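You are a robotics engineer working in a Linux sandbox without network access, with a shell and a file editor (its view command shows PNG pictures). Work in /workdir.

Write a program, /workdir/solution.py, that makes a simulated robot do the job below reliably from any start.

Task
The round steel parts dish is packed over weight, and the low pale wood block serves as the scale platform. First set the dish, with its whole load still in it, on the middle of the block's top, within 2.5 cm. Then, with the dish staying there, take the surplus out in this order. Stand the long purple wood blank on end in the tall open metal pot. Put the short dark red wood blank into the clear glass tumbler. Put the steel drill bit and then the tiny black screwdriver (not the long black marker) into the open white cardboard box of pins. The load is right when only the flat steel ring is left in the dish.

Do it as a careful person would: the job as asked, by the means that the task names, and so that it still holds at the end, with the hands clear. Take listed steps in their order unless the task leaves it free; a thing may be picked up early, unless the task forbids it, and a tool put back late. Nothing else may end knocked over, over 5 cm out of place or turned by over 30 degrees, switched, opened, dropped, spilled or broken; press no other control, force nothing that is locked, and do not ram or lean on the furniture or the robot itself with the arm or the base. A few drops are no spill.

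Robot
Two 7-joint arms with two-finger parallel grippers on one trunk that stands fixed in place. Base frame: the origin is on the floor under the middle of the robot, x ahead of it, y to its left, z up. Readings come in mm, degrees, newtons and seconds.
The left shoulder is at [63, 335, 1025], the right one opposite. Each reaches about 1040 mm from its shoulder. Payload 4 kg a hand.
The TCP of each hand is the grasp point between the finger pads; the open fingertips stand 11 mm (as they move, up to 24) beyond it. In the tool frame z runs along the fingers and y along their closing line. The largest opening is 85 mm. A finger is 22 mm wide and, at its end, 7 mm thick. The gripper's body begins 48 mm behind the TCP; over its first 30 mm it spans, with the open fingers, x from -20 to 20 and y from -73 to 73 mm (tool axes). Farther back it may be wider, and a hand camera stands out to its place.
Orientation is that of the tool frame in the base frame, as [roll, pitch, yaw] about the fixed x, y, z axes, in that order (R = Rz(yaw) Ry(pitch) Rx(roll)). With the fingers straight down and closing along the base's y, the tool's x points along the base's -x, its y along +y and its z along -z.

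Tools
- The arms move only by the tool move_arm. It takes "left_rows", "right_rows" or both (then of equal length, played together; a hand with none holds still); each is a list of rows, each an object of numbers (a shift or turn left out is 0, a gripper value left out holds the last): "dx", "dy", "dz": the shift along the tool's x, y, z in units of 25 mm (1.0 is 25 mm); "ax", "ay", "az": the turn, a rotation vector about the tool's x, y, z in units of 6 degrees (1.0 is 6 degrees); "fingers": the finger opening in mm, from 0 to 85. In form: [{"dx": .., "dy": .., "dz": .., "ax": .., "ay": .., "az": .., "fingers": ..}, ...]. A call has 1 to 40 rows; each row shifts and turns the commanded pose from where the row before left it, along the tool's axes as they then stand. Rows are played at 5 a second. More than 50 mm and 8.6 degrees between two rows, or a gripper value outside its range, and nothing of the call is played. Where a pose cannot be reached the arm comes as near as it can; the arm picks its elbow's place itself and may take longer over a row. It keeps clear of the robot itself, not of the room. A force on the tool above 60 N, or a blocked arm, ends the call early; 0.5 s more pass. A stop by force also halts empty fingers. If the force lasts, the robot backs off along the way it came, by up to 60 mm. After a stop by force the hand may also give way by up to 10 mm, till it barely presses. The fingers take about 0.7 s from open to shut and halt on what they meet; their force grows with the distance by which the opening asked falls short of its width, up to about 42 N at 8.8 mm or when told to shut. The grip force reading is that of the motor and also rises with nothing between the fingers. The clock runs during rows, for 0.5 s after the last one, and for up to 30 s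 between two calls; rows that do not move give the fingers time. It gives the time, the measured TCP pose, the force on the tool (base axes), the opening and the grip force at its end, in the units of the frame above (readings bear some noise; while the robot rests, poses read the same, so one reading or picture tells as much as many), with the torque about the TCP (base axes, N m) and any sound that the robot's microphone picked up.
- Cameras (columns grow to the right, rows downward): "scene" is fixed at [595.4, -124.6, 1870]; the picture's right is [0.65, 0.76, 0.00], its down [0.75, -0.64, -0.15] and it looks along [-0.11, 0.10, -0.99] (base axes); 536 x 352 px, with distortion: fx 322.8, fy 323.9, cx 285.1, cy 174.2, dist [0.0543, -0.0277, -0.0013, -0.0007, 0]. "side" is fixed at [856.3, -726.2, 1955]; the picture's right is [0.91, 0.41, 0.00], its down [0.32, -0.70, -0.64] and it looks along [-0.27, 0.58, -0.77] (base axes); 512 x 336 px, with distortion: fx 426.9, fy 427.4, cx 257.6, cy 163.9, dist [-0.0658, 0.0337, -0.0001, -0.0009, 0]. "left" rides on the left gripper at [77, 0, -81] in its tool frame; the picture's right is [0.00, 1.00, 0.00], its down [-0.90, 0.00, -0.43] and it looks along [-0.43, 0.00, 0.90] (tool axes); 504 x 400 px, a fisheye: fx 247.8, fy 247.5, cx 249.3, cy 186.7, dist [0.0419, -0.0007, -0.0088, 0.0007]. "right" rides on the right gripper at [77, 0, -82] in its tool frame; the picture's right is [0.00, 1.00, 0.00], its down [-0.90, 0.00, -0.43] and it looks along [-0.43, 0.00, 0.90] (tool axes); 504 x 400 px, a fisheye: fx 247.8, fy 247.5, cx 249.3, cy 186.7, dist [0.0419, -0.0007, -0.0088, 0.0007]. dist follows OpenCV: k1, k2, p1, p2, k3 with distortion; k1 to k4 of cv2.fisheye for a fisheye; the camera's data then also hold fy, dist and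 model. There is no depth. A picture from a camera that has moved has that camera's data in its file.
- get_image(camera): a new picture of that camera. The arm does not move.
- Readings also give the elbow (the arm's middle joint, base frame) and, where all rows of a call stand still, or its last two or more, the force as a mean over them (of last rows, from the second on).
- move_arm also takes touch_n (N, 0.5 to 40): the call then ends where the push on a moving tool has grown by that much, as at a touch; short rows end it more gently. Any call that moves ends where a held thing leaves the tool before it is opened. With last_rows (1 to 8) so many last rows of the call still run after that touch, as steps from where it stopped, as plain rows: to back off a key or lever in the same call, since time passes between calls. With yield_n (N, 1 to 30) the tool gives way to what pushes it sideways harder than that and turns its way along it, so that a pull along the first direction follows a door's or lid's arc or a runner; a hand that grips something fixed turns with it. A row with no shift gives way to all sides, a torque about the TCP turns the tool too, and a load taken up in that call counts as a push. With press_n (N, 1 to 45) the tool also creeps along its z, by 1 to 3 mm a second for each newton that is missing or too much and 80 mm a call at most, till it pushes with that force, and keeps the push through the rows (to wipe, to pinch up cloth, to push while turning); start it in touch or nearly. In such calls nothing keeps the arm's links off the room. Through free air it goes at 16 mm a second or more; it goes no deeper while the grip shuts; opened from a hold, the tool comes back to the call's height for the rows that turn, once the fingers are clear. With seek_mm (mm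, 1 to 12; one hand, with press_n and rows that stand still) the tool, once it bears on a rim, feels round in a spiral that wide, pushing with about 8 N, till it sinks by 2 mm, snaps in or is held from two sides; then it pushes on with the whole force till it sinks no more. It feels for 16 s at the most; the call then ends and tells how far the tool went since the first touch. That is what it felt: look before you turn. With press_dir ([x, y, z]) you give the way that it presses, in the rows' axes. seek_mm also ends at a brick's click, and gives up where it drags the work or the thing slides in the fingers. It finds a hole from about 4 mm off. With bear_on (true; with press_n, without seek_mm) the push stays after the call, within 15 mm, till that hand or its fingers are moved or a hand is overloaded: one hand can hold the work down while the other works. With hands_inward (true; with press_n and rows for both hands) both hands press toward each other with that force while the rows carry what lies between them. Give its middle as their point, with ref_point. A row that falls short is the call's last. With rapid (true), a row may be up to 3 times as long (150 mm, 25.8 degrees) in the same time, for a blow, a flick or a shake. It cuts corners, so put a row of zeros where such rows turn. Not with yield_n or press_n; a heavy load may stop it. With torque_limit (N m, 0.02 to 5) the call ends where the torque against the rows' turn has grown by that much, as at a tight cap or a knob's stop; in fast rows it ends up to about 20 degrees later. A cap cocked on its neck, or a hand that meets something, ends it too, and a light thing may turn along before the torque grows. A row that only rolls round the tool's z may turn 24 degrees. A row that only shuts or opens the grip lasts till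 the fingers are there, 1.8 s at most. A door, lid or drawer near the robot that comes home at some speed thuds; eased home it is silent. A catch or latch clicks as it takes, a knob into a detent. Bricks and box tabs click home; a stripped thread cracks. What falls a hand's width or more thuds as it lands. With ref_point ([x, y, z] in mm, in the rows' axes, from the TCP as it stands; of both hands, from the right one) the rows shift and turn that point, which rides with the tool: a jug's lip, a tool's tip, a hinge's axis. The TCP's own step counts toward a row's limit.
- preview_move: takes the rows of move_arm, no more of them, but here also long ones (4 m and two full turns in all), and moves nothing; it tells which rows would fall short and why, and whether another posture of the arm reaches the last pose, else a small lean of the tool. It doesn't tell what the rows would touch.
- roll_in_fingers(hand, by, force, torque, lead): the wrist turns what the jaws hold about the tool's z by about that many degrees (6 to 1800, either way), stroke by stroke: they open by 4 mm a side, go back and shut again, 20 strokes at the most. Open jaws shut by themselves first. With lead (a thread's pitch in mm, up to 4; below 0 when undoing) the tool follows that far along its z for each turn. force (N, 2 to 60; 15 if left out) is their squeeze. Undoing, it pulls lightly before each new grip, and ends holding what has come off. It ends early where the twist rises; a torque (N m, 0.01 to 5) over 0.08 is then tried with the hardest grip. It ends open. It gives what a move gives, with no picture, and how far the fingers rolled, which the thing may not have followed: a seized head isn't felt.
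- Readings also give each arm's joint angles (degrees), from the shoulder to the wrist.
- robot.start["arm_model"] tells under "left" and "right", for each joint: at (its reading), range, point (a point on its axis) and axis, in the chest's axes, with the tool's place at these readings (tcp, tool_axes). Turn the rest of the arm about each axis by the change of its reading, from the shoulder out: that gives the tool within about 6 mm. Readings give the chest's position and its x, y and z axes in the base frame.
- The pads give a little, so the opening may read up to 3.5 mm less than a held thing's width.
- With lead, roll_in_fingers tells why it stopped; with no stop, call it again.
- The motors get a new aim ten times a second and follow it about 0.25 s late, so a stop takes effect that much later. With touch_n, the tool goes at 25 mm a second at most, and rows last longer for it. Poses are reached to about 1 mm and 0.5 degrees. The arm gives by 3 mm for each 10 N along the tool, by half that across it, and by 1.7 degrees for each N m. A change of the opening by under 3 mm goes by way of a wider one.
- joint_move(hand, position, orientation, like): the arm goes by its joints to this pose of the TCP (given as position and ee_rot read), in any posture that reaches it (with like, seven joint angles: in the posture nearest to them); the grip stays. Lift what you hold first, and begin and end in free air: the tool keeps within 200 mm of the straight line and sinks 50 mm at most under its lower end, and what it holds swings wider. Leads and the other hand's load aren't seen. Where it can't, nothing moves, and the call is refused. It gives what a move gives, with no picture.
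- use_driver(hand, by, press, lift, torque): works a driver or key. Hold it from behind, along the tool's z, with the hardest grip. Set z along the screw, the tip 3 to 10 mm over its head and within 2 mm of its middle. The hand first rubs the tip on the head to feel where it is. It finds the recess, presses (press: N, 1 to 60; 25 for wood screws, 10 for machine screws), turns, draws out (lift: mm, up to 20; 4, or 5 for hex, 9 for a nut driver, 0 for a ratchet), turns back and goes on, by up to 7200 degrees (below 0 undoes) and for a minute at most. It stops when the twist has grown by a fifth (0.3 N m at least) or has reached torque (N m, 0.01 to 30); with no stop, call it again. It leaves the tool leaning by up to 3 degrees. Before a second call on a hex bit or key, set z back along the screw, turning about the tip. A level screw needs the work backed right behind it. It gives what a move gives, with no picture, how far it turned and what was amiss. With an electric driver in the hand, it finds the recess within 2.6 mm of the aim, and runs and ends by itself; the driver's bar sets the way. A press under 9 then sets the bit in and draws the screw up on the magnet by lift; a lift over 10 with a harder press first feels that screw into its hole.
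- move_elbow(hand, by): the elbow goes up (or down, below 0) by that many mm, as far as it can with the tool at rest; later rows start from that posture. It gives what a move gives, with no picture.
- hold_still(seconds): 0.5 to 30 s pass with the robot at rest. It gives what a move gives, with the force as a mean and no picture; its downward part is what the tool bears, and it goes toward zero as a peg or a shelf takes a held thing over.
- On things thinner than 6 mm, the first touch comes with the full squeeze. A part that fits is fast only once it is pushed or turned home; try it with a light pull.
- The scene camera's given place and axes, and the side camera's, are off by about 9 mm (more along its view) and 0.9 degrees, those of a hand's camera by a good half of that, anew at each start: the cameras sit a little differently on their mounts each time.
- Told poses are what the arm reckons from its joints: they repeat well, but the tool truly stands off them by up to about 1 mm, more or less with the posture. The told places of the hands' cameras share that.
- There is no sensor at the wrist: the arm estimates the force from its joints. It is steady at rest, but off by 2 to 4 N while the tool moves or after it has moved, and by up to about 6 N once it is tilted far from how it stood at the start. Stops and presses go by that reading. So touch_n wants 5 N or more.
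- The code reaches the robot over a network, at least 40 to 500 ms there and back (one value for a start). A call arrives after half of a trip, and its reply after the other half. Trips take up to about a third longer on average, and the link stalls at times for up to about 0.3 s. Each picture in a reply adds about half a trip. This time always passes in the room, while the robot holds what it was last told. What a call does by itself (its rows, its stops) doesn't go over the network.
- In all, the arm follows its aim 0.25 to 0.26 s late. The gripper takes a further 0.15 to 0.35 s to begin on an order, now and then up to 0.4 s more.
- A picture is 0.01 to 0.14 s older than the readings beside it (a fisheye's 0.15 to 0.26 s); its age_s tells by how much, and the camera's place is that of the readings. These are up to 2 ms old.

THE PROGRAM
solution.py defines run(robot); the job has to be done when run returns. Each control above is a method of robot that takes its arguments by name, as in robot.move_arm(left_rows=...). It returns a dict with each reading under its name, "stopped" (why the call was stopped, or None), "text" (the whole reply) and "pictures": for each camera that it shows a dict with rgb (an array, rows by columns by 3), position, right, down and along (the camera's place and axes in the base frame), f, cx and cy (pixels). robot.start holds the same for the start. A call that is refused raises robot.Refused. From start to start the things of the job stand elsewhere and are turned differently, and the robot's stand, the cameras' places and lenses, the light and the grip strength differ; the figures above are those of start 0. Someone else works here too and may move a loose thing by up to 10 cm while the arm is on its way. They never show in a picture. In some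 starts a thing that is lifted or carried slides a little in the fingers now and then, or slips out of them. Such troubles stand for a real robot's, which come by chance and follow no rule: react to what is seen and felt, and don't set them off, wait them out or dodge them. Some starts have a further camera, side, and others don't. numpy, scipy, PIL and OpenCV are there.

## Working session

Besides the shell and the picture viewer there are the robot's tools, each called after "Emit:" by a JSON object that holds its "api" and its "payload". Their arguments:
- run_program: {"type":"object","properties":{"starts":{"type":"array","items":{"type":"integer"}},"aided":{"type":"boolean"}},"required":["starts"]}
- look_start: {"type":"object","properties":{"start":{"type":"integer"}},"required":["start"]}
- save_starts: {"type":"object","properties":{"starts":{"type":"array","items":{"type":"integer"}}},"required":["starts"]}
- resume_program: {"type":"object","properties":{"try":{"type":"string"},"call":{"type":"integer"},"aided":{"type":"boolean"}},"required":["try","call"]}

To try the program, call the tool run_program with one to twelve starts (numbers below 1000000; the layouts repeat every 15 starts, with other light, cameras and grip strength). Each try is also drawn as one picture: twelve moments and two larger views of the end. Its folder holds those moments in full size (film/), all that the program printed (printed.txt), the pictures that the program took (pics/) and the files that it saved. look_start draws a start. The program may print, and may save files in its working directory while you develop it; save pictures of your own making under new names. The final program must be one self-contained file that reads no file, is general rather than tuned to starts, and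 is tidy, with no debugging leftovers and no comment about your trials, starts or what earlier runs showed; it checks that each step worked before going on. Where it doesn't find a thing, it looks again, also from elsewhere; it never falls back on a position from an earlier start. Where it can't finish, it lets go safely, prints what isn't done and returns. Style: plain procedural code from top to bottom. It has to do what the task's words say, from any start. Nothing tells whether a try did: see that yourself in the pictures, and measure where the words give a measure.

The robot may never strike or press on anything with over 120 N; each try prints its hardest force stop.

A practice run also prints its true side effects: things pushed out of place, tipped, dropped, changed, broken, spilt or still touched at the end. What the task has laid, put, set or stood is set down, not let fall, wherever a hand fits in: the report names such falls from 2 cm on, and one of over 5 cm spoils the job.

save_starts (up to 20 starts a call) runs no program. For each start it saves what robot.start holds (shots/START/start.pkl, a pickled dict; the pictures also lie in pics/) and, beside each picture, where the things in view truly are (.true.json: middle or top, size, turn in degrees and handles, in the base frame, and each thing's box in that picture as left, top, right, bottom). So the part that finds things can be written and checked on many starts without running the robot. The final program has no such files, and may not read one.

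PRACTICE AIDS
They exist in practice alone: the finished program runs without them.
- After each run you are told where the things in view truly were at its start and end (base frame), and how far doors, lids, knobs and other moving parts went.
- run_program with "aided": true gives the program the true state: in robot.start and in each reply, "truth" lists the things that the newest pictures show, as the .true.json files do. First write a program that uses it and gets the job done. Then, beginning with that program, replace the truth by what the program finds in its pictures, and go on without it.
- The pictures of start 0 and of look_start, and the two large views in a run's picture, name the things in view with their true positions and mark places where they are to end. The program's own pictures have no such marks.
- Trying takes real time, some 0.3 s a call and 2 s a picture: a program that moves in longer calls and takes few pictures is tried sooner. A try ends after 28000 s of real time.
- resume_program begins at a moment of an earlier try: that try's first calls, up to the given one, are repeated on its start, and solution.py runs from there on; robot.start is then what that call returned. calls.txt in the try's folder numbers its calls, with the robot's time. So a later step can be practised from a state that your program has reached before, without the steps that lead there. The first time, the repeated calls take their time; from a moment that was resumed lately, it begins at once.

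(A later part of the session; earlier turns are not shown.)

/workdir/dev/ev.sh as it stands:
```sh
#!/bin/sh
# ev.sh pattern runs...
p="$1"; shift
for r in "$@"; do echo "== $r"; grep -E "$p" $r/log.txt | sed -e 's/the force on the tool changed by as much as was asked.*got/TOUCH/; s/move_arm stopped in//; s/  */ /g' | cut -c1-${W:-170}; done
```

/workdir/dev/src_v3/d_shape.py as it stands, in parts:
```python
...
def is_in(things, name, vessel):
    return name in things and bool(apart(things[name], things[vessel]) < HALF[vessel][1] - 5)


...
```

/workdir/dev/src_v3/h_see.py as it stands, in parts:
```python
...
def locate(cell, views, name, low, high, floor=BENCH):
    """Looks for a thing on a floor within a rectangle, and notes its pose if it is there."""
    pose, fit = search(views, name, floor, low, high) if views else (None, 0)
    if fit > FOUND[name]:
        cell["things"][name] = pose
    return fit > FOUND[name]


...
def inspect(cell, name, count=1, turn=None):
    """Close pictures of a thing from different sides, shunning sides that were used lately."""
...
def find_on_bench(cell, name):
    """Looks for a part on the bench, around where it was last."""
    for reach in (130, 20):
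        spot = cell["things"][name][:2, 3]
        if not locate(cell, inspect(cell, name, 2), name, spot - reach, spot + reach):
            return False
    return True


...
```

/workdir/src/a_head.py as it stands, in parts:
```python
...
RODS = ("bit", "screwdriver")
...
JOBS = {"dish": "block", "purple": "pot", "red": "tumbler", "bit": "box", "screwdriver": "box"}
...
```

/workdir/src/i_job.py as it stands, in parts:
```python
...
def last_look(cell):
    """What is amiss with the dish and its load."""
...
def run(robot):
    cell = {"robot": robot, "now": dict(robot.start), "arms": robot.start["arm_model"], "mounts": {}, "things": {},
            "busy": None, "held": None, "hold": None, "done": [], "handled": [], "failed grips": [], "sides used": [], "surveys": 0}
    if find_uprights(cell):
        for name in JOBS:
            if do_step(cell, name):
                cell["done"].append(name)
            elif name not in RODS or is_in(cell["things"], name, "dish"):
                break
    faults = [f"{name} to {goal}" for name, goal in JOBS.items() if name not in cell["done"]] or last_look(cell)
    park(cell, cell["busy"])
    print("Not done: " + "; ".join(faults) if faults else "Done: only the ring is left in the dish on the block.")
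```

Emit:
{"api": "run_program", "payload": {"starts": [22,23,24,25,26,27], "aided": true}}

```text
start 22: the program ran to its end; ended at 426 s after 287 calls; force stops 0; side effects: bit on the floor; picture: runs/015_start22/film.png
truly, at the start (base frame, mm): steel parts dish middle [662.0, 170.0, 921.0], turned -90.0 degrees; low wood block middle [526.0, -83.0, 922.0], turned 114.0 degrees; purple wood blank middle [662.0, 169.0, 936.0], turned -90.0 degrees; tin pot middle [914.0, -12.0, 950.0], turned 90.0 degrees; red hardwood blank middle [692.0, 177.0, 924.0], turned -91.0 degrees; tumbler middle [699.0, -202.0, 946.0], turned 159.0 degrees; 20 mm Forstner bit middle [656.0, 148.0, 922.0], turned -109.0 degrees; box of panel pins middle [633.0, -8.0, 926.0], turned 92.0 degrees; mini screwdriver middle [662.0, 207.0, 918.0], turned -87.0 degrees; opener plate middle [662.0, 170.0, 915.0], turned -91.0 degrees
truly, at the end (base frame, mm): steel parts dish middle [523.0, -83.0, 966.0], turned -77.0 degrees; low wood block middle [526.0, -82.0, 922.0], turned 114.0 degrees; purple wood blank middle [911.0, -12.0, 967.0], turned -12.0 degrees; tin pot middle [914.0, -12.0, 950.0], turned 90.0 degrees; red hardwood blank middle [704.0, -203.0, 939.0], turned -178.0 degrees; tumbler middle [699.0, -202.0, 946.0], turned 159.0 degrees; 20 mm Forstner bit middle [298.0, 205.0, 8.0], turned 115.0 degrees; box of panel pins middle [632.0, -17.0, 926.0], turned 90.0 degrees; mini screwdriver middle [632.0, -15.0, 908.0], turned -179.0 degrees; black marker middle [596.0, -483.0, 906.0], turned -167.0 degrees; black marker cap middle [582.0, -424.0, 907.0], turned -167.0 degrees; wax tin lid middle [632.0, 400.0, 931.0], turned -90.0 degrees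; wax tin middle [632.0, 400.0, 916.0], turned -90.0 degrees; cotton rag middle [645.0, 608.0, 901.0], its own corners [[532.0, 697.0, 901.0], [554.0, 501.0, 901.0], [751.0, 522.0, 901.0], [730.0, 718.0, 901.0]], 100% lying open
truly, parts that move: top tool unit drawer slides from 0 (shut) to 475 (open) mm: 0 at the start, 0 to 0 on the way, 0 at the end; right finish cupboard door turns from 0 (shut) to 108 (open) degrees: 0 at the start, 0 to 0 on the way, 0 at the end
Done: only the ring is left in the dish on the block.

start 23: the program ran to its end; ended at 814 s after 452 calls; force stops 0; side effects: screw box was pushed out of place; picture: runs/015_start23/film.png
truly, at the start (base frame, mm): steel parts dish middle [662.0, 170.0, 921.0], turned -90.0 degrees; low wood block middle [566.0, -111.0, 922.0], turned -107.0 degrees; purple wood blank middle [662.0, 169.0, 936.0], turned -90.0 degrees; tin pot middle [908.0, 221.0, 950.0], turned -105.0 degrees; red hardwood blank middle [692.0, 177.0, 924.0], turned -91.0 degrees; tumbler middle [699.0, -124.0, 946.0], turned 21.0 degrees; 20 mm Forstner bit middle [656.0, 148.0, 922.0], turned -109.0 degrees; box of panel pins middle [570.0, 25.0, 926.0], turned 167.0 degrees; mini screwdriver middle [662.0, 207.0, 918.0], turned -87.0 degrees; wax tin lid middle [632.0, 400.0, 931.0], turned -90.0 degrees; opener plate middle [662.0, 170.0, 915.0], turned -91.0 degrees; wax tin middle [632.0, 400.0, 916.0], turned -90.0 degrees
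truly, at the end (base frame, mm): steel parts dish middle [563.0, -116.0, 966.0], turned -171.0 degrees; low wood block middle [566.0, -113.0, 922.0], turned -107.0 degrees; purple wood blank middle [911.0, 223.0, 967.0], turned 26.0 degrees; tin pot middle [908.0, 221.0, 950.0], turned -105.0 degrees; red hardwood blank middle [707.0, -121.0, 942.0], turned 29.0 degrees; tumbler middle [699.0, -124.0, 946.0], turned 21.0 degrees; 20 mm Forstner bit middle [501.0, 26.0, 911.0], turned 90.0 degrees; box of panel pins middle [503.0, 29.0, 926.0], turned 179.0 degrees; mini screwdriver middle [502.0, 57.0, 908.0], turned 87.0 degrees; black marker middle [596.0, -483.0, 906.0], turned -167.0 degrees; black marker cap middle [582.0, -424.0, 907.0], turned -167.0 degrees; wax tin lid middle [632.0, 400.0, 931.0], turned -90.0 degrees; wax tin middle [632.0, 400.0, 916.0], turned -90.0 degrees; cotton rag middle [645.0, 608.0, 901.0], its own corners [[532.0, 697.0, 901.0], [554.0, 501.0, 901.0], [751.0, 522.0, 901.0], [730.0, 718.0, 901.0]], 100% lying open; opener plate middle [578.0, -152.0, 960.0], turned -168.0 degrees
truly, parts that move: top tool unit drawer slides from 0 (shut) to 475 (open) mm: 0 at the start, 0 to 0 on the way, 0 at the end; right finish cupboard door turns from 0 (shut) to 108 (open) degrees: 0 at the start, 0 to 0 on the way, 0 at the end
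Done: only the ring is left in the dish on the block.

start 24: the program ran to its end; ended at 540 s after 362 calls; force stops 0; side effects: none; picture: runs/015_start24/film.png
truly, at the start (base frame, mm): steel parts dish middle [662.0, 170.0, 921.0], turned -90.0 degrees; low wood block middle [692.0, -94.0, 922.0], turned 69.0 degrees; purple wood blank middle [662.0, 169.0, 936.0], turned -90.0 degrees; tin pot middle [821.0, 21.0, 950.0], turned -17.0 degrees; red hardwood blank middle [692.0, 177.0, 924.0], turned -91.0 degrees; tumbler middle [692.0, -444.0, 946.0], turned -17.0 degrees; 20 mm Forstner bit middle [656.0, 148.0, 922.0], turned -109.0 degrees; box of panel pins middle [539.0, 13.0, 926.0], turned 131.0 degrees; mini screwdriver middle [662.0, 207.0, 918.0], turned -87.0 degrees; opener plate middle [662.0, 170.0, 915.0], turned -91.0 degrees
truly, at the end (base frame, mm): steel parts dish middle [693.0, -95.0, 966.0], turned -82.0 degrees; low wood block middle [692.0, -94.0, 922.0], turned 68.0 degrees; purple wood blank middle [822.0, 22.0, 967.0], turned -132.0 degrees; tin pot middle [821.0, 21.0, 950.0], turned -17.0 degrees; red hardwood blank middle [692.0, -444.0, 922.0], turned -65.0 degrees; tumbler middle [692.0, -444.0, 946.0], turned -17.0 degrees; 20 mm Forstner bit middle [537.0, 13.0, 911.0], turned -139.0 degrees; box of panel pins middle [539.0, 13.0, 926.0], turned 131.0 degrees; mini screwdriver middle [562.0, 30.0, 908.0], turned -139.0 degrees; black marker middle [596.0, -483.0, 906.0], turned -167.0 degrees; black marker cap middle [582.0, -424.0, 907.0], turned -167.0 degrees; wax tin lid middle [632.0, 400.0, 931.0], turned -90.0 degrees; wax tin middle [632.0, 400.0, 916.0], turned -90.0 degrees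; cotton rag middle [645.0, 608.0, 901.0], its own corners [[532.0, 697.0, 901.0], [554.0, 501.0, 901.0], [751.0, 522.0, 901.0], [730.0, 718.0, 901.0]], 100% lying open
truly, parts that move: right finish cupboard door turns from 0 (shut) to 108 (open) degrees: 0 at the start, 0 to 0 on the way, 0 at the end; top tool unit drawer slides from 0 (shut) to 475 (open) mm: 0 at the start, 0 to 0 on the way, 0 at the end
Done: only the ring is left in the dish on the block.

start 25: the program ran to its end; ended at 411 s after 265 calls; force stops 0; side effects: none; picture: runs/015_start25/film.png
truly, at the start (base frame, mm): steel parts dish middle [662.0, 170.0, 921.0], turned -90.0 degrees; low wood block middle [681.0, -183.0, 922.0], turned -96.0 degrees; purple wood blank middle [662.0, 169.0, 936.0], turned -90.0 degrees; tin pot middle [778.0, -89.0, 950.0], turned 93.0 degrees; red hardwood blank middle [692.0, 177.0, 924.0], turned -91.0 degrees; tumbler middle [702.0, -363.0, 946.0], turned 147.0 degrees; 20 mm Forstner bit middle [656.0, 148.0, 922.0], turned -109.0 degrees; box of panel pins middle [547.0, 7.0, 926.0], turned 155.0 degrees; mini screwdriver middle [662.0, 207.0, 918.0], turned -87.0 degrees
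truly, at the end (base frame, mm): steel parts dish middle [682.0, -185.0, 966.0], turned -61.0 degrees; low wood block middle [681.0, -183.0, 922.0], turned -96.0 degrees; purple wood blank middle [774.0, -88.0, 967.0], turned -20.0 degrees; tin pot middle [778.0, -89.0, 950.0], turned 93.0 degrees; red hardwood blank middle [709.0, -364.0, 942.0], turned 180.0 degrees; tumbler middle [702.0, -363.0, 946.0], turned 147.0 degrees; 20 mm Forstner bit middle [543.0, -54.0, 911.0], turned 51.0 degrees; box of panel pins middle [543.0, -51.0, 926.0], turned 154.0 degrees; mini screwdriver middle [543.0, -54.0, 922.0], turned -106.0 degrees; black marker middle [596.0, -483.0, 906.0], turned -167.0 degrees; black marker cap middle [582.0, -424.0, 907.0], turned -167.0 degrees; wax tin lid middle [632.0, 400.0, 931.0], turned -90.0 degrees; wax tin middle [632.0, 400.0, 916.0], turned -90.0 degrees; cotton rag middle [645.0, 608.0, 901.0], its own corners [[532.0, 697.0, 901.0], [554.0, 501.0, 901.0], [751.0, 522.0, 901.0], [730.0, 718.0, 901.0]], 100% lying open
Done: only the ring is left in the dish on the block.

start 26: the program ran to its end; ended at 549 s after 322 calls; force stops 0; side effects: none; picture: runs/015_start26/film.png
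truly, at the start (base frame, mm): steel parts dish middle [612.0, 170.0, 921.0], turned -90.0 degrees; low wood block middle [567.0, -301.0, 922.0], turned -51.0 degrees; purple wood blank middle [612.0, 169.0, 936.0], turned -90.0 degrees; tin pot middle [884.0, 30.0, 950.0], turned -35.0 degrees; red hardwood blank middle [642.0, 177.0, 924.0], turned -91.0 degrees; tumbler middle [687.0, -83.0, 946.0], turned 64.0 degrees; 20 mm Forstner bit middle [606.0, 148.0, 922.0], turned -109.0 degrees; box of panel pins middle [529.0, -149.0, 926.0], turned -130.0 degrees; mini screwdriver middle [612.0, 207.0, 918.0], turned -87.0 degrees; opener plate middle [612.0, 170.0, 915.0], turned -91.0 degrees; wax tin lid middle [582.0, 400.0, 931.0], turned -90.0 degrees; wax tin middle [582.0, 400.0, 916.0], turned -90.0 degrees; black marker cap middle [532.0, -424.0, 907.0], turned -167.0 degrees
truly, at the end (base frame, mm): steel parts dish middle [572.0, -303.0, 966.0], turned -103.0 degrees; low wood block middle [568.0, -299.0, 922.0], turned -52.0 degrees; purple wood blank middle [884.0, 30.0, 967.0], turned -41.0 degrees; tin pot middle [884.0, 30.0, 950.0], turned -35.0 degrees; red hardwood blank middle [652.0, -176.0, 922.0], turned 1.0 degrees; tumbler middle [654.0, -177.0, 946.0], turned 67.0 degrees; 20 mm Forstner bit middle [528.0, -142.0, 911.0], turned -41.0 degrees; box of panel pins middle [529.0, -149.0, 926.0], turned -130.0 degrees; mini screwdriver middle [550.0, -164.0, 908.0], turned -37.0 degrees; black marker middle [546.0, -482.0, 906.0], turned -167.0 degrees; black marker cap middle [532.0, -424.0, 907.0], turned -167.0 degrees; wax tin lid middle [582.0, 400.0, 931.0], turned -90.0 degrees; wax tin middle [582.0, 400.0, 916.0], turned -90.0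 degrees; opener plate middle [581.0, -285.0, 960.0], turned -122.0 degrees; cotton rag middle [595.0, 608.0, 901.0], its own corners [[482.0, 697.0, 901.0], [504.0, 501.0, 901.0], [701.0, 522.0, 901.0], [680.0, 718.0, 901.0]], 100% lying open
Done: only the ring is left in the dish on the block.

start 27: the program ran to its end; ended at 401 s after 252 calls; force stops 0; side effects: none; picture: runs/015_start27/film.png
truly, at the start (base frame, mm): steel parts dish middle [612.0, 120.0, 921.0], turned -90.0 degrees; low wood block middle [468.0, -333.0, 922.0], turned -36.0 degrees; purple wood blank middle [612.0, 119.0, 936.0], turned -90.0 degrees; tin pot middle [684.0, -171.0, 950.0], turned 34.0 degrees; red hardwood blank middle [642.0, 127.0, 924.0], turned -91.0 degrees; tumbler middle [556.0, -202.0, 946.0], turned -18.0 degrees; 20 mm Forstner bit middle [606.0, 98.0, 922.0], turned -109.0 degrees; box of panel pins middle [524.0, -80.0, 926.0], turned 153.0 degrees; mini screwdriver middle [612.0, 157.0, 918.0], turned -87.0 degrees; opener plate middle [612.0, 120.0, 915.0], turned -91.0 degrees; wax tin lid middle [582.0, 350.0, 931.0], turned -90.0 degrees; wax tin middle [582.0, 350.0, 916.0], turned -90.0 degrees
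truly, at the end (base frame, mm): steel parts dish middle [467.0, -334.0, 966.0], turned -101.0 degrees; low wood block middle [468.0, -333.0, 922.0], turned -36.0 degrees; purple wood blank middle [684.0, -171.0, 967.0], turned 66.0 degrees; tin pot middle [684.0, -171.0, 950.0], turned 34.0 degrees; red hardwood blank middle [560.0, -202.0, 938.0], turned -148.0 degrees; tumbler middle [556.0, -202.0, 946.0], turned -18.0 degrees; 20 mm Forstner bit middle [522.0, -81.0, 911.0], turned -117.0 degrees; box of panel pins middle [524.0, -80.0, 926.0], turned 153.0 degrees; mini screwdriver middle [523.0, -82.0, 921.0], turned -53.0 degrees; opener plate middle [465.0, -330.0, 960.0], turned -108.0 degrees; black marker cap middle [532.0, -474.0, 907.0], turned -167.0 degrees; black marker middle [546.0, -532.0, 906.0], turned -167.0 degrees; wax tin lid middle [582.0, 350.0, 931.0], turned -90.0 degrees; cotton rag middle [595.0, 558.0, 901.0], its own corners [[482.0, 647.0, 901.0], [504.0, 451.0, 901.0], [701.0, 472.0, 901.0], [680.0, 668.0, 901.0]], 100% lying open; wax tin middle [582.0, 350.0, 916.0], turned -90.0 degrees
truly, parts that move: top tool unit drawer slides from 0 (shut) to 475 (open) mm: 0 at the start, 0 to 0 on the way, 0 at the end
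Not done: the ring was not seen in the dish
```

```bash
cd /workdir && dev/ev.sh 'DROPPED|!!|NONE|STOP.*left the|FAILED|False|swing|Trace|Error|MOVED (box|tumbler|tin|low)' runs/015_start* | cut -c1-210
```

```text
== runs/015_start22
 66.8 c40 MOVED box of panel pins [633.0, -8.0, 926.0] 92.0 -> [632.0, -17.0, 926.0] 90.0 0 during move_arm ['do_step:dish', 'set_fingers:right'] tcp [ 585.8 67.8 1017.6]
 66.8 c40 DROPPED at [647.8 103.3 999.3]
 73.8 c46 has_arrived dish False true [648. 108. 921.] tilt 0 goal [526. -83. 922.]
 221.5 c134 pick red left cost 22.0 w30 tilt 32>32 yaw None LAYOVER !!
 232.1 c139 put_aside !!
 237.7 c143 has_arrived red False true [661. 172. 910.] tilt 0 goal [ 699. -202. 946.]
 332.3 c209 DROPPED at [ 543.2 4.4 1027.4]
 339.4 c215 has_arrived bit False true [298. 205. 8.] tilt 94 goal [632. -17. 926.]
 362.4 c239 find bit NOT FOUND !!
== runs/015_start23
 60.3 c40 DROPPED at [ 654.5 37.3 1024.5]
 67.7 c46 relocate dish False !!
 71.6 c50 has_arrived dish False true [669. 37. 946.] tilt 38 goal [ 566. -111. 922.]
 80.1 c58 relocate dish False !!
 98.6 c70 pick dish NONE
 125.2 c84 pick dish NONE
 159.1 c94 MOVED box of panel pins [569.0, 25.0, 926.0] 167.0 -> [515.0, 26.0, 926.0] 175.0 0 during move_arm ['pick:dish', 'travel:left'] tcp [567.4 26.2 998.8]
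 160.2 c96 pick dish NONE
 165.9 c98 MOVED box of panel pins [515.0, 26.0, 926.0] 175.0 -> [509.0, 28.0, 926.0] 177.0 0 during move_arm ['inspect:dish', 'travel:left'] tcp [ 684.1 138. 1021.9]
 181.6 c109 shows_elsewhere box !!
 181.6 c109 pick dish NONE
 207.7 c125 MOVED box of panel pins [509.0, 28.0, 926.0] 177.0 -> [505.0, 28.0, 926.0] 179.0 0 during move_arm ['pick:dish', 'set_fingers:left'] tcp [571.3 81.5 939.2]
 294.8 c195 pick purple right cost 8.0 w38 tilt 45>45 yaw None LAYOVER !!
 305.0 c200 put_aside !!
 310.0 c204 has_arrived purple False true [662. 171. 912.] tilt 180 goal [908. 221. 950.]
 386.3 c256 pick red NONE
 418.9 c264 pick red NONE
 451.2 c272 pick red NONE
 482.6 c280 pick red NONE
 548.9 c296 pick red NONE
 557.4 c304 pick red NONE
 589.9 c312 pick red NONE
 704.7 c368 DROPPED at [ 567.9 -111.1 1014.7]
 712.1 c374 has_arrived bit False true [560. -93. 967.] tilt 94 goal [503. 29. 926.]
== runs/015_start24
 62.9 c40 DROPPED at [ 704.9 63.3 1026.1]
 70.2 c46 has_arrived dish False true [703. 62. 921.] tilt 0 goal [692. -94. 922.]
 101.0 c66 STOP row 2 (right hand): the held thing left the tool; the commanded pose is now the measured one [array([1.1, 2.2, 0.7])]
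 101.0 c66 travel FAILED right [ 672.8 -79.9 1067.9] [ 44.5 43.9 38.4 62.4 -37.9 65.1 -52.4] want (array([ 15.2, 41.9, 0. , 44.4, -16.4, 82.3, -34.6]), array(0.))
 105.5 c70 has_arrived dish False true [704. 65. 921.] tilt 0 goal [692. -94. 922.]
 251.1 c158 pick red left cost 14.1 w30 tilt 41>45 yaw None LAYOVER !!
 261.9 c163 put_aside !!
 267.8 c167 has_arrived red False true [663. 171. 910.] tilt 0 goal [ 692. -444. 946.]
 364.0 c231 DROPPED at [ 606.3 24.5 1025.4]
 371.8 c237 has_arrived bit False true [611. 20. 908.] tilt 94 goal [539. 13. 926.]
 407.0 c265 pick bit left cost 14.4 w24 tilt 0>0 yaw None LAYOVER !!
 418.1 c270 put_aside !!
 423.7 c274 has_arrived bit False true [664. 172. 908.] tilt 94 goal [539. 13. 926.]
== runs/015_start25
 66.3 c40 MOVED box of panel pins [547.0, 7.0, 926.0] 155.0 -> [543.0, -51.0, 926.0] 154.0 0 during move_arm ['do_step:dish', 'set_fingers:right'] tcp [ 603.4 84.2 1013.6
 66.3 c40 DROPPED at [664.2 121.9 994.3]
 74.0 c46 has_arrived dish False true [659. 117. 921.] tilt 0 goal [ 681. -183. 922.]
 259.5 c161 shows_elsewhere box !!
 259.5 c161 pick bit NONE
 289.5 c181 DROPPED at [ 686.9 -196. 1025.7]
 297.4 c187 has_arrived bit False true [ 690. -199. 967.] tilt 94 goal [543. -51. 926.]
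== runs/015_start26
 65.0 c40 DROPPED at [ 604.3 63.1 1010.2]
 72.4 c46 has_arrived dish False true [598. 61. 921.] tilt 0 goal [ 567. -301. 922.]
 244.3 c132 pick red right cost 19.4 w30 tilt 33>32 yaw None LAYOVER !!
 246.8 c136 swing right [607.6 168.7 990. ] ['do_step:red', 'put_aside', 'travel:right']
 246.8 c138 travel FAILED right [607.6 168.7 990. ] [140.6 -35. 134.1 60.6 -7.1 85. -81.7] want (array([ 34.7, 45.4, 0. , 57.2, -24.4, 54. , -107.6]), array(0.))
 257.6 c141 put_aside !!
 268.3 c145 swing right [ 628.8 -66.6 1047.9] ['do_step:red', 'has_arrived:red', 'inspect:tumbler', 'travel:right']
 271.5 c147 MOVED tumbler [687.0, -83.0, 946.0] 64.0 -> [654.0, -177.0, 946.0] 67.0 0 during move_arm ['inspect:tumbler', 'travel:right'] tcp [ 629.2 -66.5 1048.7]
 272.7 c149 has_arrived red False true [ 615. -302. 969.] tilt 0 goal [ 654. -177. 946.]
 318.3 c167 pick red right cost 18.1 w30 tilt 33>32 yaw None LAYOVER !!
 330.6 c172 put_aside !!
 337.2 c176 has_arrived red False true [610. 172. 910.] tilt 0 goal [ 654. -177. 946.]
 430.5 c238 DROPPED at [ 565.4 -277.7 1021.4]
 438.6 c244 has_arrived bit False true [ 586. -335. 967.] tilt 94 goal [ 529. -149. 926.]
== runs/015_start27
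 64.7 c40 DROPPED at [ 584.4 32.9 1018.9]
 72.5 c46 has_arrived dish False true [577. 31. 921.] tilt 0 goal [ 468. -333. 922.]
 269.8 c168 DROPPED at [ 466.1 -324.9 1012.9]
 278.3 c174 has_arrived bit False true [ 481. -313. 968.] tilt 92 goal [524. -80. 926.]
```

```bash
cd /workdir && grep -A14 'has_arrived bit False' runs/015_start22/log.txt | cut -c1-170; echo; tail -12 runs/015_start27/log.txt | cut -c1-170; echo; sed -n '/do_step purple/,/do_step red/p' runs/015_start23/log.txt | grep -v -E 'bit at|screwdriver at' | cut -c1-170 | head -40; grep -h 'ring at' runs/01[45]_*/log.txt | awk '{print $NF}' | sort -n | tr '\n' ' '
```

```text
 339.4 c215 has_arrived bit False true [298. 205.   8.] tilt 94 goal [632. -17. 926.]
 346.2 c223 find_outline v51 bit at [610.  -6. 908.] yaw 105 pitch 0 err [ 312.4 -211.   899.5] fit 0.16
 354.4 c231 find_outline v53 bit at [635. -15. 908.] yaw -105 pitch 0 err [ 337.1 -219.6  899.5] fit 0.14
 362.4 c239 find_outline v55 dish at [525. -83. 966.] yaw 0 pitch 0 err [1.5 0.4 0. ] fit 0.43
 362.4 c239 find_outline v55 bit at [512. -43. 966.] yaw 13 pitch 0 err [ 214.1 -247.8  958.5] fit 0.14
 362.4 c239 find_outline v55 screwdriver at [510. -43. 964.] yaw 21 pitch 0 err [ 1.5  0.8 -0.5] fit 0.22
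 362.4 c239 find_outline v55 screwdriver at [510. -43. 964.] yaw 21 pitch 0 err [ 1.5  0.8 -0.5] fit 0.22
 362.4 c239 find_outline v55 bit at [569. -49. 966.] yaw -67 pitch 0 err [ 271.3 -254.3  958.5] fit 0.14
 362.4 c239 find bit NOT FOUND !!
 368.2 c243 find_outline v56 box at [630. -17. 926.] yaw 90 pitch 0 err [-2.4  0.3  0. ] fit 0.18
 368.2 c243 has_arrived bit True true [298. 205.   8.] tilt 94 goal [632. -17. 926.]
 368.2 c243 do_step bit True =========
 375.2 c251 find_outline v58 dish at [524. -82. 966.] yaw 0 pitch 0 err [1.3 1.1 0. ] fit 0.42
 375.2 c251 find_outline v58 screwdriver at [510. -43. 964.] yaw 20 pitch 0 err [ 2.3  1.3 -0.5] fit 0.17
 382.1 c255 refit v59 dish at [522. -83. 966.] yaw 0 pitch 0 err [-0.6  0.5  0. ] fit 0.41 by [-1.9 -0.6  0. ] [0. 0. 0.]

 385.6 c242 has_arrived screwdriver True true [523. -82. 921.] tilt 85 goal [524. -80. 926.]
 385.6 c242 do_step screwdriver True =========
 395.4 c250 find_outline v59 dish at [ 469. -334.  966.] yaw 0 pitch 0 err [1.7 0.2 0. ] fit 0.42
 395.4 c250 find_blank v59 purple at [0. 0. 0.] yaw 0 pitch 0 err [-684.  171. -967.] fit 0.00
 395.4 c250 find_blank v59 red at [0. 0. 0.] yaw 0 pitch 0 err [-560.  202. -938.] fit 0.00
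 395.4 c250 find_outline v59 bit at [ 522. -355.  966.] yaw -129 pitch 0 err [   0.2 -274.3   55.5] fit 0.12
 395.4 c250 find_outline v59 screwdriver at [ 428. -382.  964.] yaw 121 pitch 0 err [ -94.6 -299.8   42.5] fit 0.06
 395.4 c250 find_outline v59 bit at [ 522. -355.  966.] yaw -129 pitch 0 err [   0.2 -274.3   55.5] fit 0.12
 395.4 c250 find_outline v59 screwdriver at [ 428. -382.  964.] yaw 121 pitch 0 err [ -94.6 -299.8   42.5] fit 0.06
 395.4 c250 find_outline v59 ring at [ 466. -330.  960.] yaw 0 pitch 0 err [1.  0.4 0. ] fit 0.09
 395.4 c250 last_look ['the ring was not seen in the dish']
 401.2 c252 END

 377.1 c248 do_step purple True =========
 386.3 c256 find_outline v61 dish at [ 564. -111.  966.] yaw 0 pitch 0 err [-0.5  0.3  0. ] fit 0.45
 386.3 c256 find_blank v61 red at [ 576. -153.  972.] yaw -166 pitch -3 err [-0.3 -0.6 -0.5] fit 0.70
 386.3 c256 pick red NONE
 418.9 c264 find_outline v63 dish at [ 564. -110.  966.] yaw 0 pitch 0 err [-0.2  0.5  0. ] fit 0.43
 418.9 c264 find_blank v63 red at [ 575. -151.  973.] yaw -166 pitch 7 err [-1.3  0.6  1.5] fit 0.65
 418.9 c264 pick red NONE
 451.2 c272 find_outline v65 dish at [ 563. -109.  966.] yaw 0 pitch 0 err [-0.6  1.6  0. ] fit 0.42
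 451.2 c272 find_blank v65 red at [ 575. -151.  974.] yaw -165 pitch 2 err [-0.5  1.2  1.8] fit 0.71
 451.2 c272 pick red NONE
 482.6 c280 find_outline v67 dish at [ 564. -110.  966.] yaw 0 pitch 0 err [-0.4  1.1  0. ] fit 0.38
 482.6 c280 find_blank v67 red at [ 576. -151.  974.] yaw -163 pitch -1 err [-0.5  1.3  1.7] fit 0.59
 482.6 c280 pick red NONE
 514.3 c288 find_outline v69 dish at [ 564. -110.  966.] yaw 0 pitch 0 err [-0.5  0.8  0. ] fit 0.43
 514.3 c288 find_blank v69 red at [ 576. -151.  971.] yaw -167 pitch -1 err [-0.5  1.4 -1.1] fit 0.77
 543.6 c292 refit v70 dish at [ 564. -111.  966.] yaw 0 pitch 0 err [-0.4 -0.4  0. ] fit 0.38 by [ 0.1 -1.3  0. ] [0. 0. 0.]
 543.6 c292 refit v70 red at [ 575. -152.  971.] yaw -166 pitch -1 err [-0.6  0.4 -1.1] fit 0.69 by [-0.1 -1.1 -0. ] [-0.  -0.   1.1]
 547.5 c295 STOP move_arm stopped in row 7 (left hand): the force on the tool changed by as much as was asked; the commanded pose now lies on the row's line, as far along
 547.5 c295 lower left 8.9 force [0.1 3.2 1.1] w 30.4
 548.9 c296 pick red NONE
 557.4 c304 find_outline v73 dish at [ 563. -111.  966.] yaw 0 pitch 0 err [-0.6 -0.2  0. ] fit 0.42
 557.4 c304 find_blank v73 red at [ 575. -152.  974.] yaw -162 pitch -6 err [-0.8 -0.4  2. ] fit 0.55
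 557.4 c304 pick red NONE
 589.9 c312 find_outline v75 dish at [ 564. -111.  966.] yaw 0 pitch 0 err [-0.4 -0.2  0. ] fit 0.46
 589.9 c312 find_blank v75 red at [ 575. -152.  972.] yaw -167 pitch -0 err [-0.9 -0.4  0.4] fit 0.69
 589.9 c312 pick red NONE
 627.7 c320 find_outline v77 dish at [ 563. -111.  966.] yaw 0 pitch 0 err [-1.  -0.4  0. ] fit 0.41
 627.7 c320 find_blank v77 red at [ 577. -163.  975.] yaw -163 pitch 0 err [  1.2 -10.7   3.1] fit 0.61
 645.4 c326 refit v78 dish at [ 565. -109.  966.] yaw 0 pitch 0 err [1.  1.6 0. ] fit 0.31 by [2. 2. 0.] [0. 0. 0.]
 645.4 c326 refit v78 red at [ 574. -153.  975.] yaw -163 pitch 0 err [-2.1 -0.6  3.1] fit 0.58 by [-3.2 10.1  0. ] [ 0.   0.  -0.6]
 649.6 c329 STOP move_arm stopped in row 7 (right hand): the force on the tool changed by as much as was asked; the commanded pose now lies on the row's line, as far alon
 649.6 c329 MOVED steel parts dish [564.0, -111.0, 966.0] -171.0 -> [563.0, -116.0, 972.0] -171.0 10 during move_arm ['pick:red', 'lower'] tcp [ 542.7 -160.8  994.6]
 649.6 c329 MOVED red hardwood blank [576.0, -152.0, 972.0] -166.0 -> [574.0, -158.0, 972.0] -166.0 99 during move_arm ['pick:red', 'lower'] tcp [ 542.7 -160.8  994.6]
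 649.6 c329 MOVED 20 mm Forstner bit [575.0, -129.0, 967.0] -75.0 -> [573.0, -134.0, 970.0] -76.0 99 during move_arm ['pick:red', 'lower'] tcp [ 542.7 -160.8  994.6]
 649.6 c329 MOVED mini screwdriver [625.0, -129.0, 982.0] 150.0 -> [623.0, -137.0, 988.0] 162.0 72 during move_arm ['pick:red', 'lower'] tcp [ 542.7 -160.8  994.6]
 649.6 c329 MOVED opener plate [579.0, -148.0, 960.0] -168.0 -> [578.0, -151.0, 961.0] -168.0 10 during move_arm ['pick:red', 'lower'] tcp [ 542.7 -160.8  994.6]
 649.6 c329 lower left 3.0 force [-0.3  0.1  1.7] w 35.5
 651.0 c330 MOVED steel parts dish [563.0, -116.0, 972.0] -171.0 -> [564.0, -114.0, 967.0] -171.0 2 during move_arm ['pick:red', 'set_fingers:right'] tcp [ 542.7 -160.6  
 651.0 c330 MOVED red hardwood blank [574.0, -158.0, 972.0] -166.0 -> [574.0, -151.0, 973.0] -162.0 90 during move_arm ['pick:red', 'set_fingers:right'] tcp [ 542.7 -160.
 651.0 c330 MOVED 20 mm Forstner bit [573.0, -134.0, 970.0] -76.0 -> [573.0, -133.0, 967.0] -75.0 95 during move_arm ['pick:red', 'set_fingers:right'] tcp [ 542.7 -160.6 
0.09 0.13 0.14 0.14 0.14 0.14 0.15 0.16 0.16 0.16 0.16 0.17 0.17 0.17 0.17 0.18 0.19 0.22 
```

```bash
cd /workdir && for f in runs/01[014]_*/log.txt; do awk '/do_step red True/{on=1} on&&/find_outline.*bit at/{v=$NF} on&&/refit.*bit at/{print v; exit}' $f; done | sort -n | tr '\n' ' '; echo; for f in runs/01[014]_*/log.txt; do awk '/do_step red True/{on=1} on&&/refit.*bit at/{for(i=1;i<NF;i++) if($i=="fit") print $(i+1); exit}' $f; done | sort -n | tr '\n' ' '; echo; echo screwdriver; for f in runs/01[014]_*/log.txt; do awk '/do_step bit True/{on=1} on&&/find_outline.*screwdriver at/{v=$NF} on&&/refit.*screwdriver at/{print v; exit}' $f; done | sort -n | tr '\n' ' '; echo; echo phantoms; for f in runs/01[0-5]_*/log.txt; do awk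 '/do_step screwdriver True/{on=1} on&&/find_outline.*bit at/{v=$NF} END{if(v)print v}' $f; done | sort -n | tr '\n' ' '; echo; for f in runs/01[0-5]_*/log.txt; do awk '/do_step screwdriver True/{on=1} on&&/find_outline.*screwdriver at/{v=$NF} END{if(v)print v}' $f; done | sort -n | tr '\n' ' '
```

```text
0.18 0.18 0.19 0.21 0.21 0.21 0.21 0.22 0.22 0.22 0.22 0.22 0.22 0.22 0.22 0.23 0.23 0.23 0.23 0.23 0.24 0.25 0.26 0.26 0.26 0.27 0.29 0.29 0.29 
0.17 0.19 0.21 0.22 0.23 0.23 0.23 0.23 0.24 0.24 0.25 0.25 0.26 0.28 0.28 0.29 0.29 0.30 0.30 0.30 0.30 0.31 0.33 0.34 0.35 0.36 0.36 0.37 0.37 
screwdriver
0.19 0.20 0.21 0.21 0.21 0.22 0.22 0.23 0.23 0.23 0.24 0.25 0.26 0.26 0.26 0.26 0.26 0.26 0.28 0.28 0.28 0.28 0.28 0.31 0.31 0.32 0.32 0.33 
phantoms
0.09 0.09 0.10 0.10 0.10 0.10 0.10 0.10 0.10 0.10 0.10 0.10 0.10 0.10 0.11 0.11 0.11 0.11 0.11 0.11 0.11 0.11 0.11 0.11 0.11 0.11 0.11 0.11 0.11 0.11 0.11 0.11 0.12 0.12 0.12 0.12 0.12 0.12 0.12 0.13 
0.06 0.06 0.06 0.06 0.06 0.06 0.06 0.06 0.06 0.06 0.07 0.07 0.07 0.07 0.07 0.07 0.07 0.07 0.07 0.07 0.07 0.07 0.07 0.07 0.07 0.07 0.07 0.07 0.07 0.07 0.08 0.08 0.08 0.08 0.08 0.09 0.09 0.09 0.10 0.11 
```

```bash
cd /workdir && python3 - <<'EOF'
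def sub(f,a,b,n=1):
    s=open(f).read(); assert s.count(a)==n,(f,a,s.count(a)); open(f,'w').write(s.replace(a,b))
sub('src/h_see.py','''    """Looks for a part on the bench, around where it was last."""
    for reach in (130, 20):
        spot = cell["things"][name][:2, 3]
        if not locate(cell, inspect(cell, name, 2), name, spot - reach, spot + reach):
            return False
''','''    """Looks for a part on the bench, around where it was last; it has to show twice, and outside the box of pins."""
    things, last = cell["things"], cell["things"][name]
    for reach in (130, 20):
        spot = things[name][:2, 3]
        if not locate(cell, inspect(cell, name, 2), name, spot - reach, spot + reach) or is_in(things, name, "box"):
            things[name] = last
            return False
''')
j='src/i_job.py'
sub(j,'''    cell = {"robot": robot, "now": dict(robot.start), "arms": robot.start["arm_model"], "mounts": {}, "things": {},
            "busy": None, "held": None, "hold": None, "done": [], "handled": [], "failed grips": [], "sides used": [], "surveys": 0}
''','''    cell = {"robot": robot, "now": dict(robot.start), "arms": robot.start["arm_model"], "mounts": {}, "things": {},
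            "busy": None, "held": None, "hold": None, "free spot": None, "done": [], "handled": [],
            "failed grips": [], "sides used": [], "surveys": 0}
''')
sub(j,'''            elif name not in RODS or is_in(cell["things"], name, "dish"):
                break
    faults = [f"{name} to {goal}" for name, goal in JOBS.items() if name not in cell["done"]] or last_look(cell)
''','''            elif name not in RODS or is_in(cell["things"], name, "dish"):
                break  # Only a rod that has left the dish may have sunk out of sight among the pins.
    faults = [f"{name} to {goal}" for name, goal in JOBS.items() if name not in cell["done"]]
    if not faults and last_look(cell):
        faults = last_look(cell)
''')
EOF
awk 'length>120{print FILENAME":"FNR": "$0}' src/*.py
```

```text
src/a_head.py:47: # Grips to choose from: places along the part, leans of the tool, openings, and the fingertips' height over its underside.
src/a_head.py:48: GRIPS = {"purple": ((-48, -40, -30), (30, 40, 50), (38, 30), 3.0), "red": ((-19, -14, -8), (30, 40, 50, 60), (36, 30), 2.0),
src/b_geom.py:87:     hinge = level * np.cos(np.radians(swivel))[:, None] + np.cross(unit(reach), level) * np.sin(np.radians(swivel))[:, None]
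src/c_move.py:102:         wrist = (posture(cell, hand, goal)[0][6] - cell["now"][hand + "_joint angles"][6]) * (1 if hand == "left" else -1)
src/f_find.py:98:         fits = [best_fit(lambda p: outline_fit(views, name, standing(p), 1.6), start, spread, 4, 60) for start in starts]
src/f_find.py:135:         on, outer, inner = (sample(view, apply(poses, points + way * gap[..., None] * unit(across))) for way in (0, 1, -1))
src/f_find.py:166:     rough = [best_fit(lambda p: score(p, 2.5), [*patch.mean(0), floor + 17, yaw + turn, 0], [wide, wide, 6, wide, 4], 6, 250)
src/g_plan.py:14:         grips = things[name] @ spin(vec(z=bearing)) @ shift(vec(63.5, 0, -4)) @ pointing(180, 20, roll) @ shift(vec(z=-24.5))
src/g_plan.py:16:         cost = tightness(clearance(parts, grips, balls), 8) + tightness(clearance(without(things, name, *LOAD), grips, balls), 25)
src/g_plan.py:43:         choices = np.arange(0, 360, 30), (-90, -75, -60, -45, 45, 60, 75, 90), (-15, -10, -5, 0, 5, 10, 15), 0, (0, 4, 8, 13, 20)
src/g_plan.py:46:         choices = heading(things[goal][:3, 0]) + np.array([0, 180]), (-24, -12, 0, 12, 24), 0, (-30, -15, 0, 15, 30), gaps
src/g_plan.py:128:                 plan["cost"] += min(best_transfer(cell, later, name, spots_for(later, name))["cost"], 40 if name in BLANKS else 20)
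src/g_plan.py:142:     """Tool poses with one of these turns from which the hand's camera sees the thing well, its bearings from there, and their costs."""
src/h_see.py:20:     """Finds an upright thing again in close pictures, where it last stood or around there; what lies in it moves along."""
src/h_see.py:54:     return any([is_missing(views, name, cell["things"][name], 20) and shows_elsewhere(cell, views, name) for name in VESSELS])
src/h_see.py:90:     """Looks over the whole bench with both hands, each time from other places; the first time also sights their cameras in."""
src/h_see.py:96:             travel(cell, hand, shift(vec(x, side * (y + aside), 1220)) @ pointing(-side * (lean - 25), lean), fingers=85)
src/i_job.py:50:         pose, fit = refit(views, thing, things[thing], things[thing], (1.5, 1.5, 0, 0, 0, 0) if thing == "dish" else (0.3, 2, 0, 0, 0, 1.5))
src/i_job.py:77:         pose, _ = refit(views, name, now @ cell["hold"], now @ shift(vec(z=15)), (3, 0.5, 2, 2 * (name == "dish"), 4, 0))
src/i_job.py:85:     release, cost = best_release(cell, things, hand, name, cell["hold"], spots_for(things, name, plan["yaw"]), plan["release"])
src/i_job.py:118:         gone = is_missing(views, goal, cell["things"][goal], 8) if goal in VESSELS else shows_elsewhere(cell, views, goal)
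src/i_job.py:145:     return things["dish"][2, 3] > floor_of("block", things["block"]) + 10 and apart(things["dish"], things["block"]) < 18
src/i_job.py:153:         return bool(views) and dish_is_placed(cell) and not shows_elsewhere(cell, blot(views, {name: things[name]}), goal)
src/i_job.py:159:     spot, z = things[goal][:2, 3], things[goal][2, 3] + HALF[goal][2] + 10 if name == "purple" else floor_of(goal, things[goal]) + 15
```

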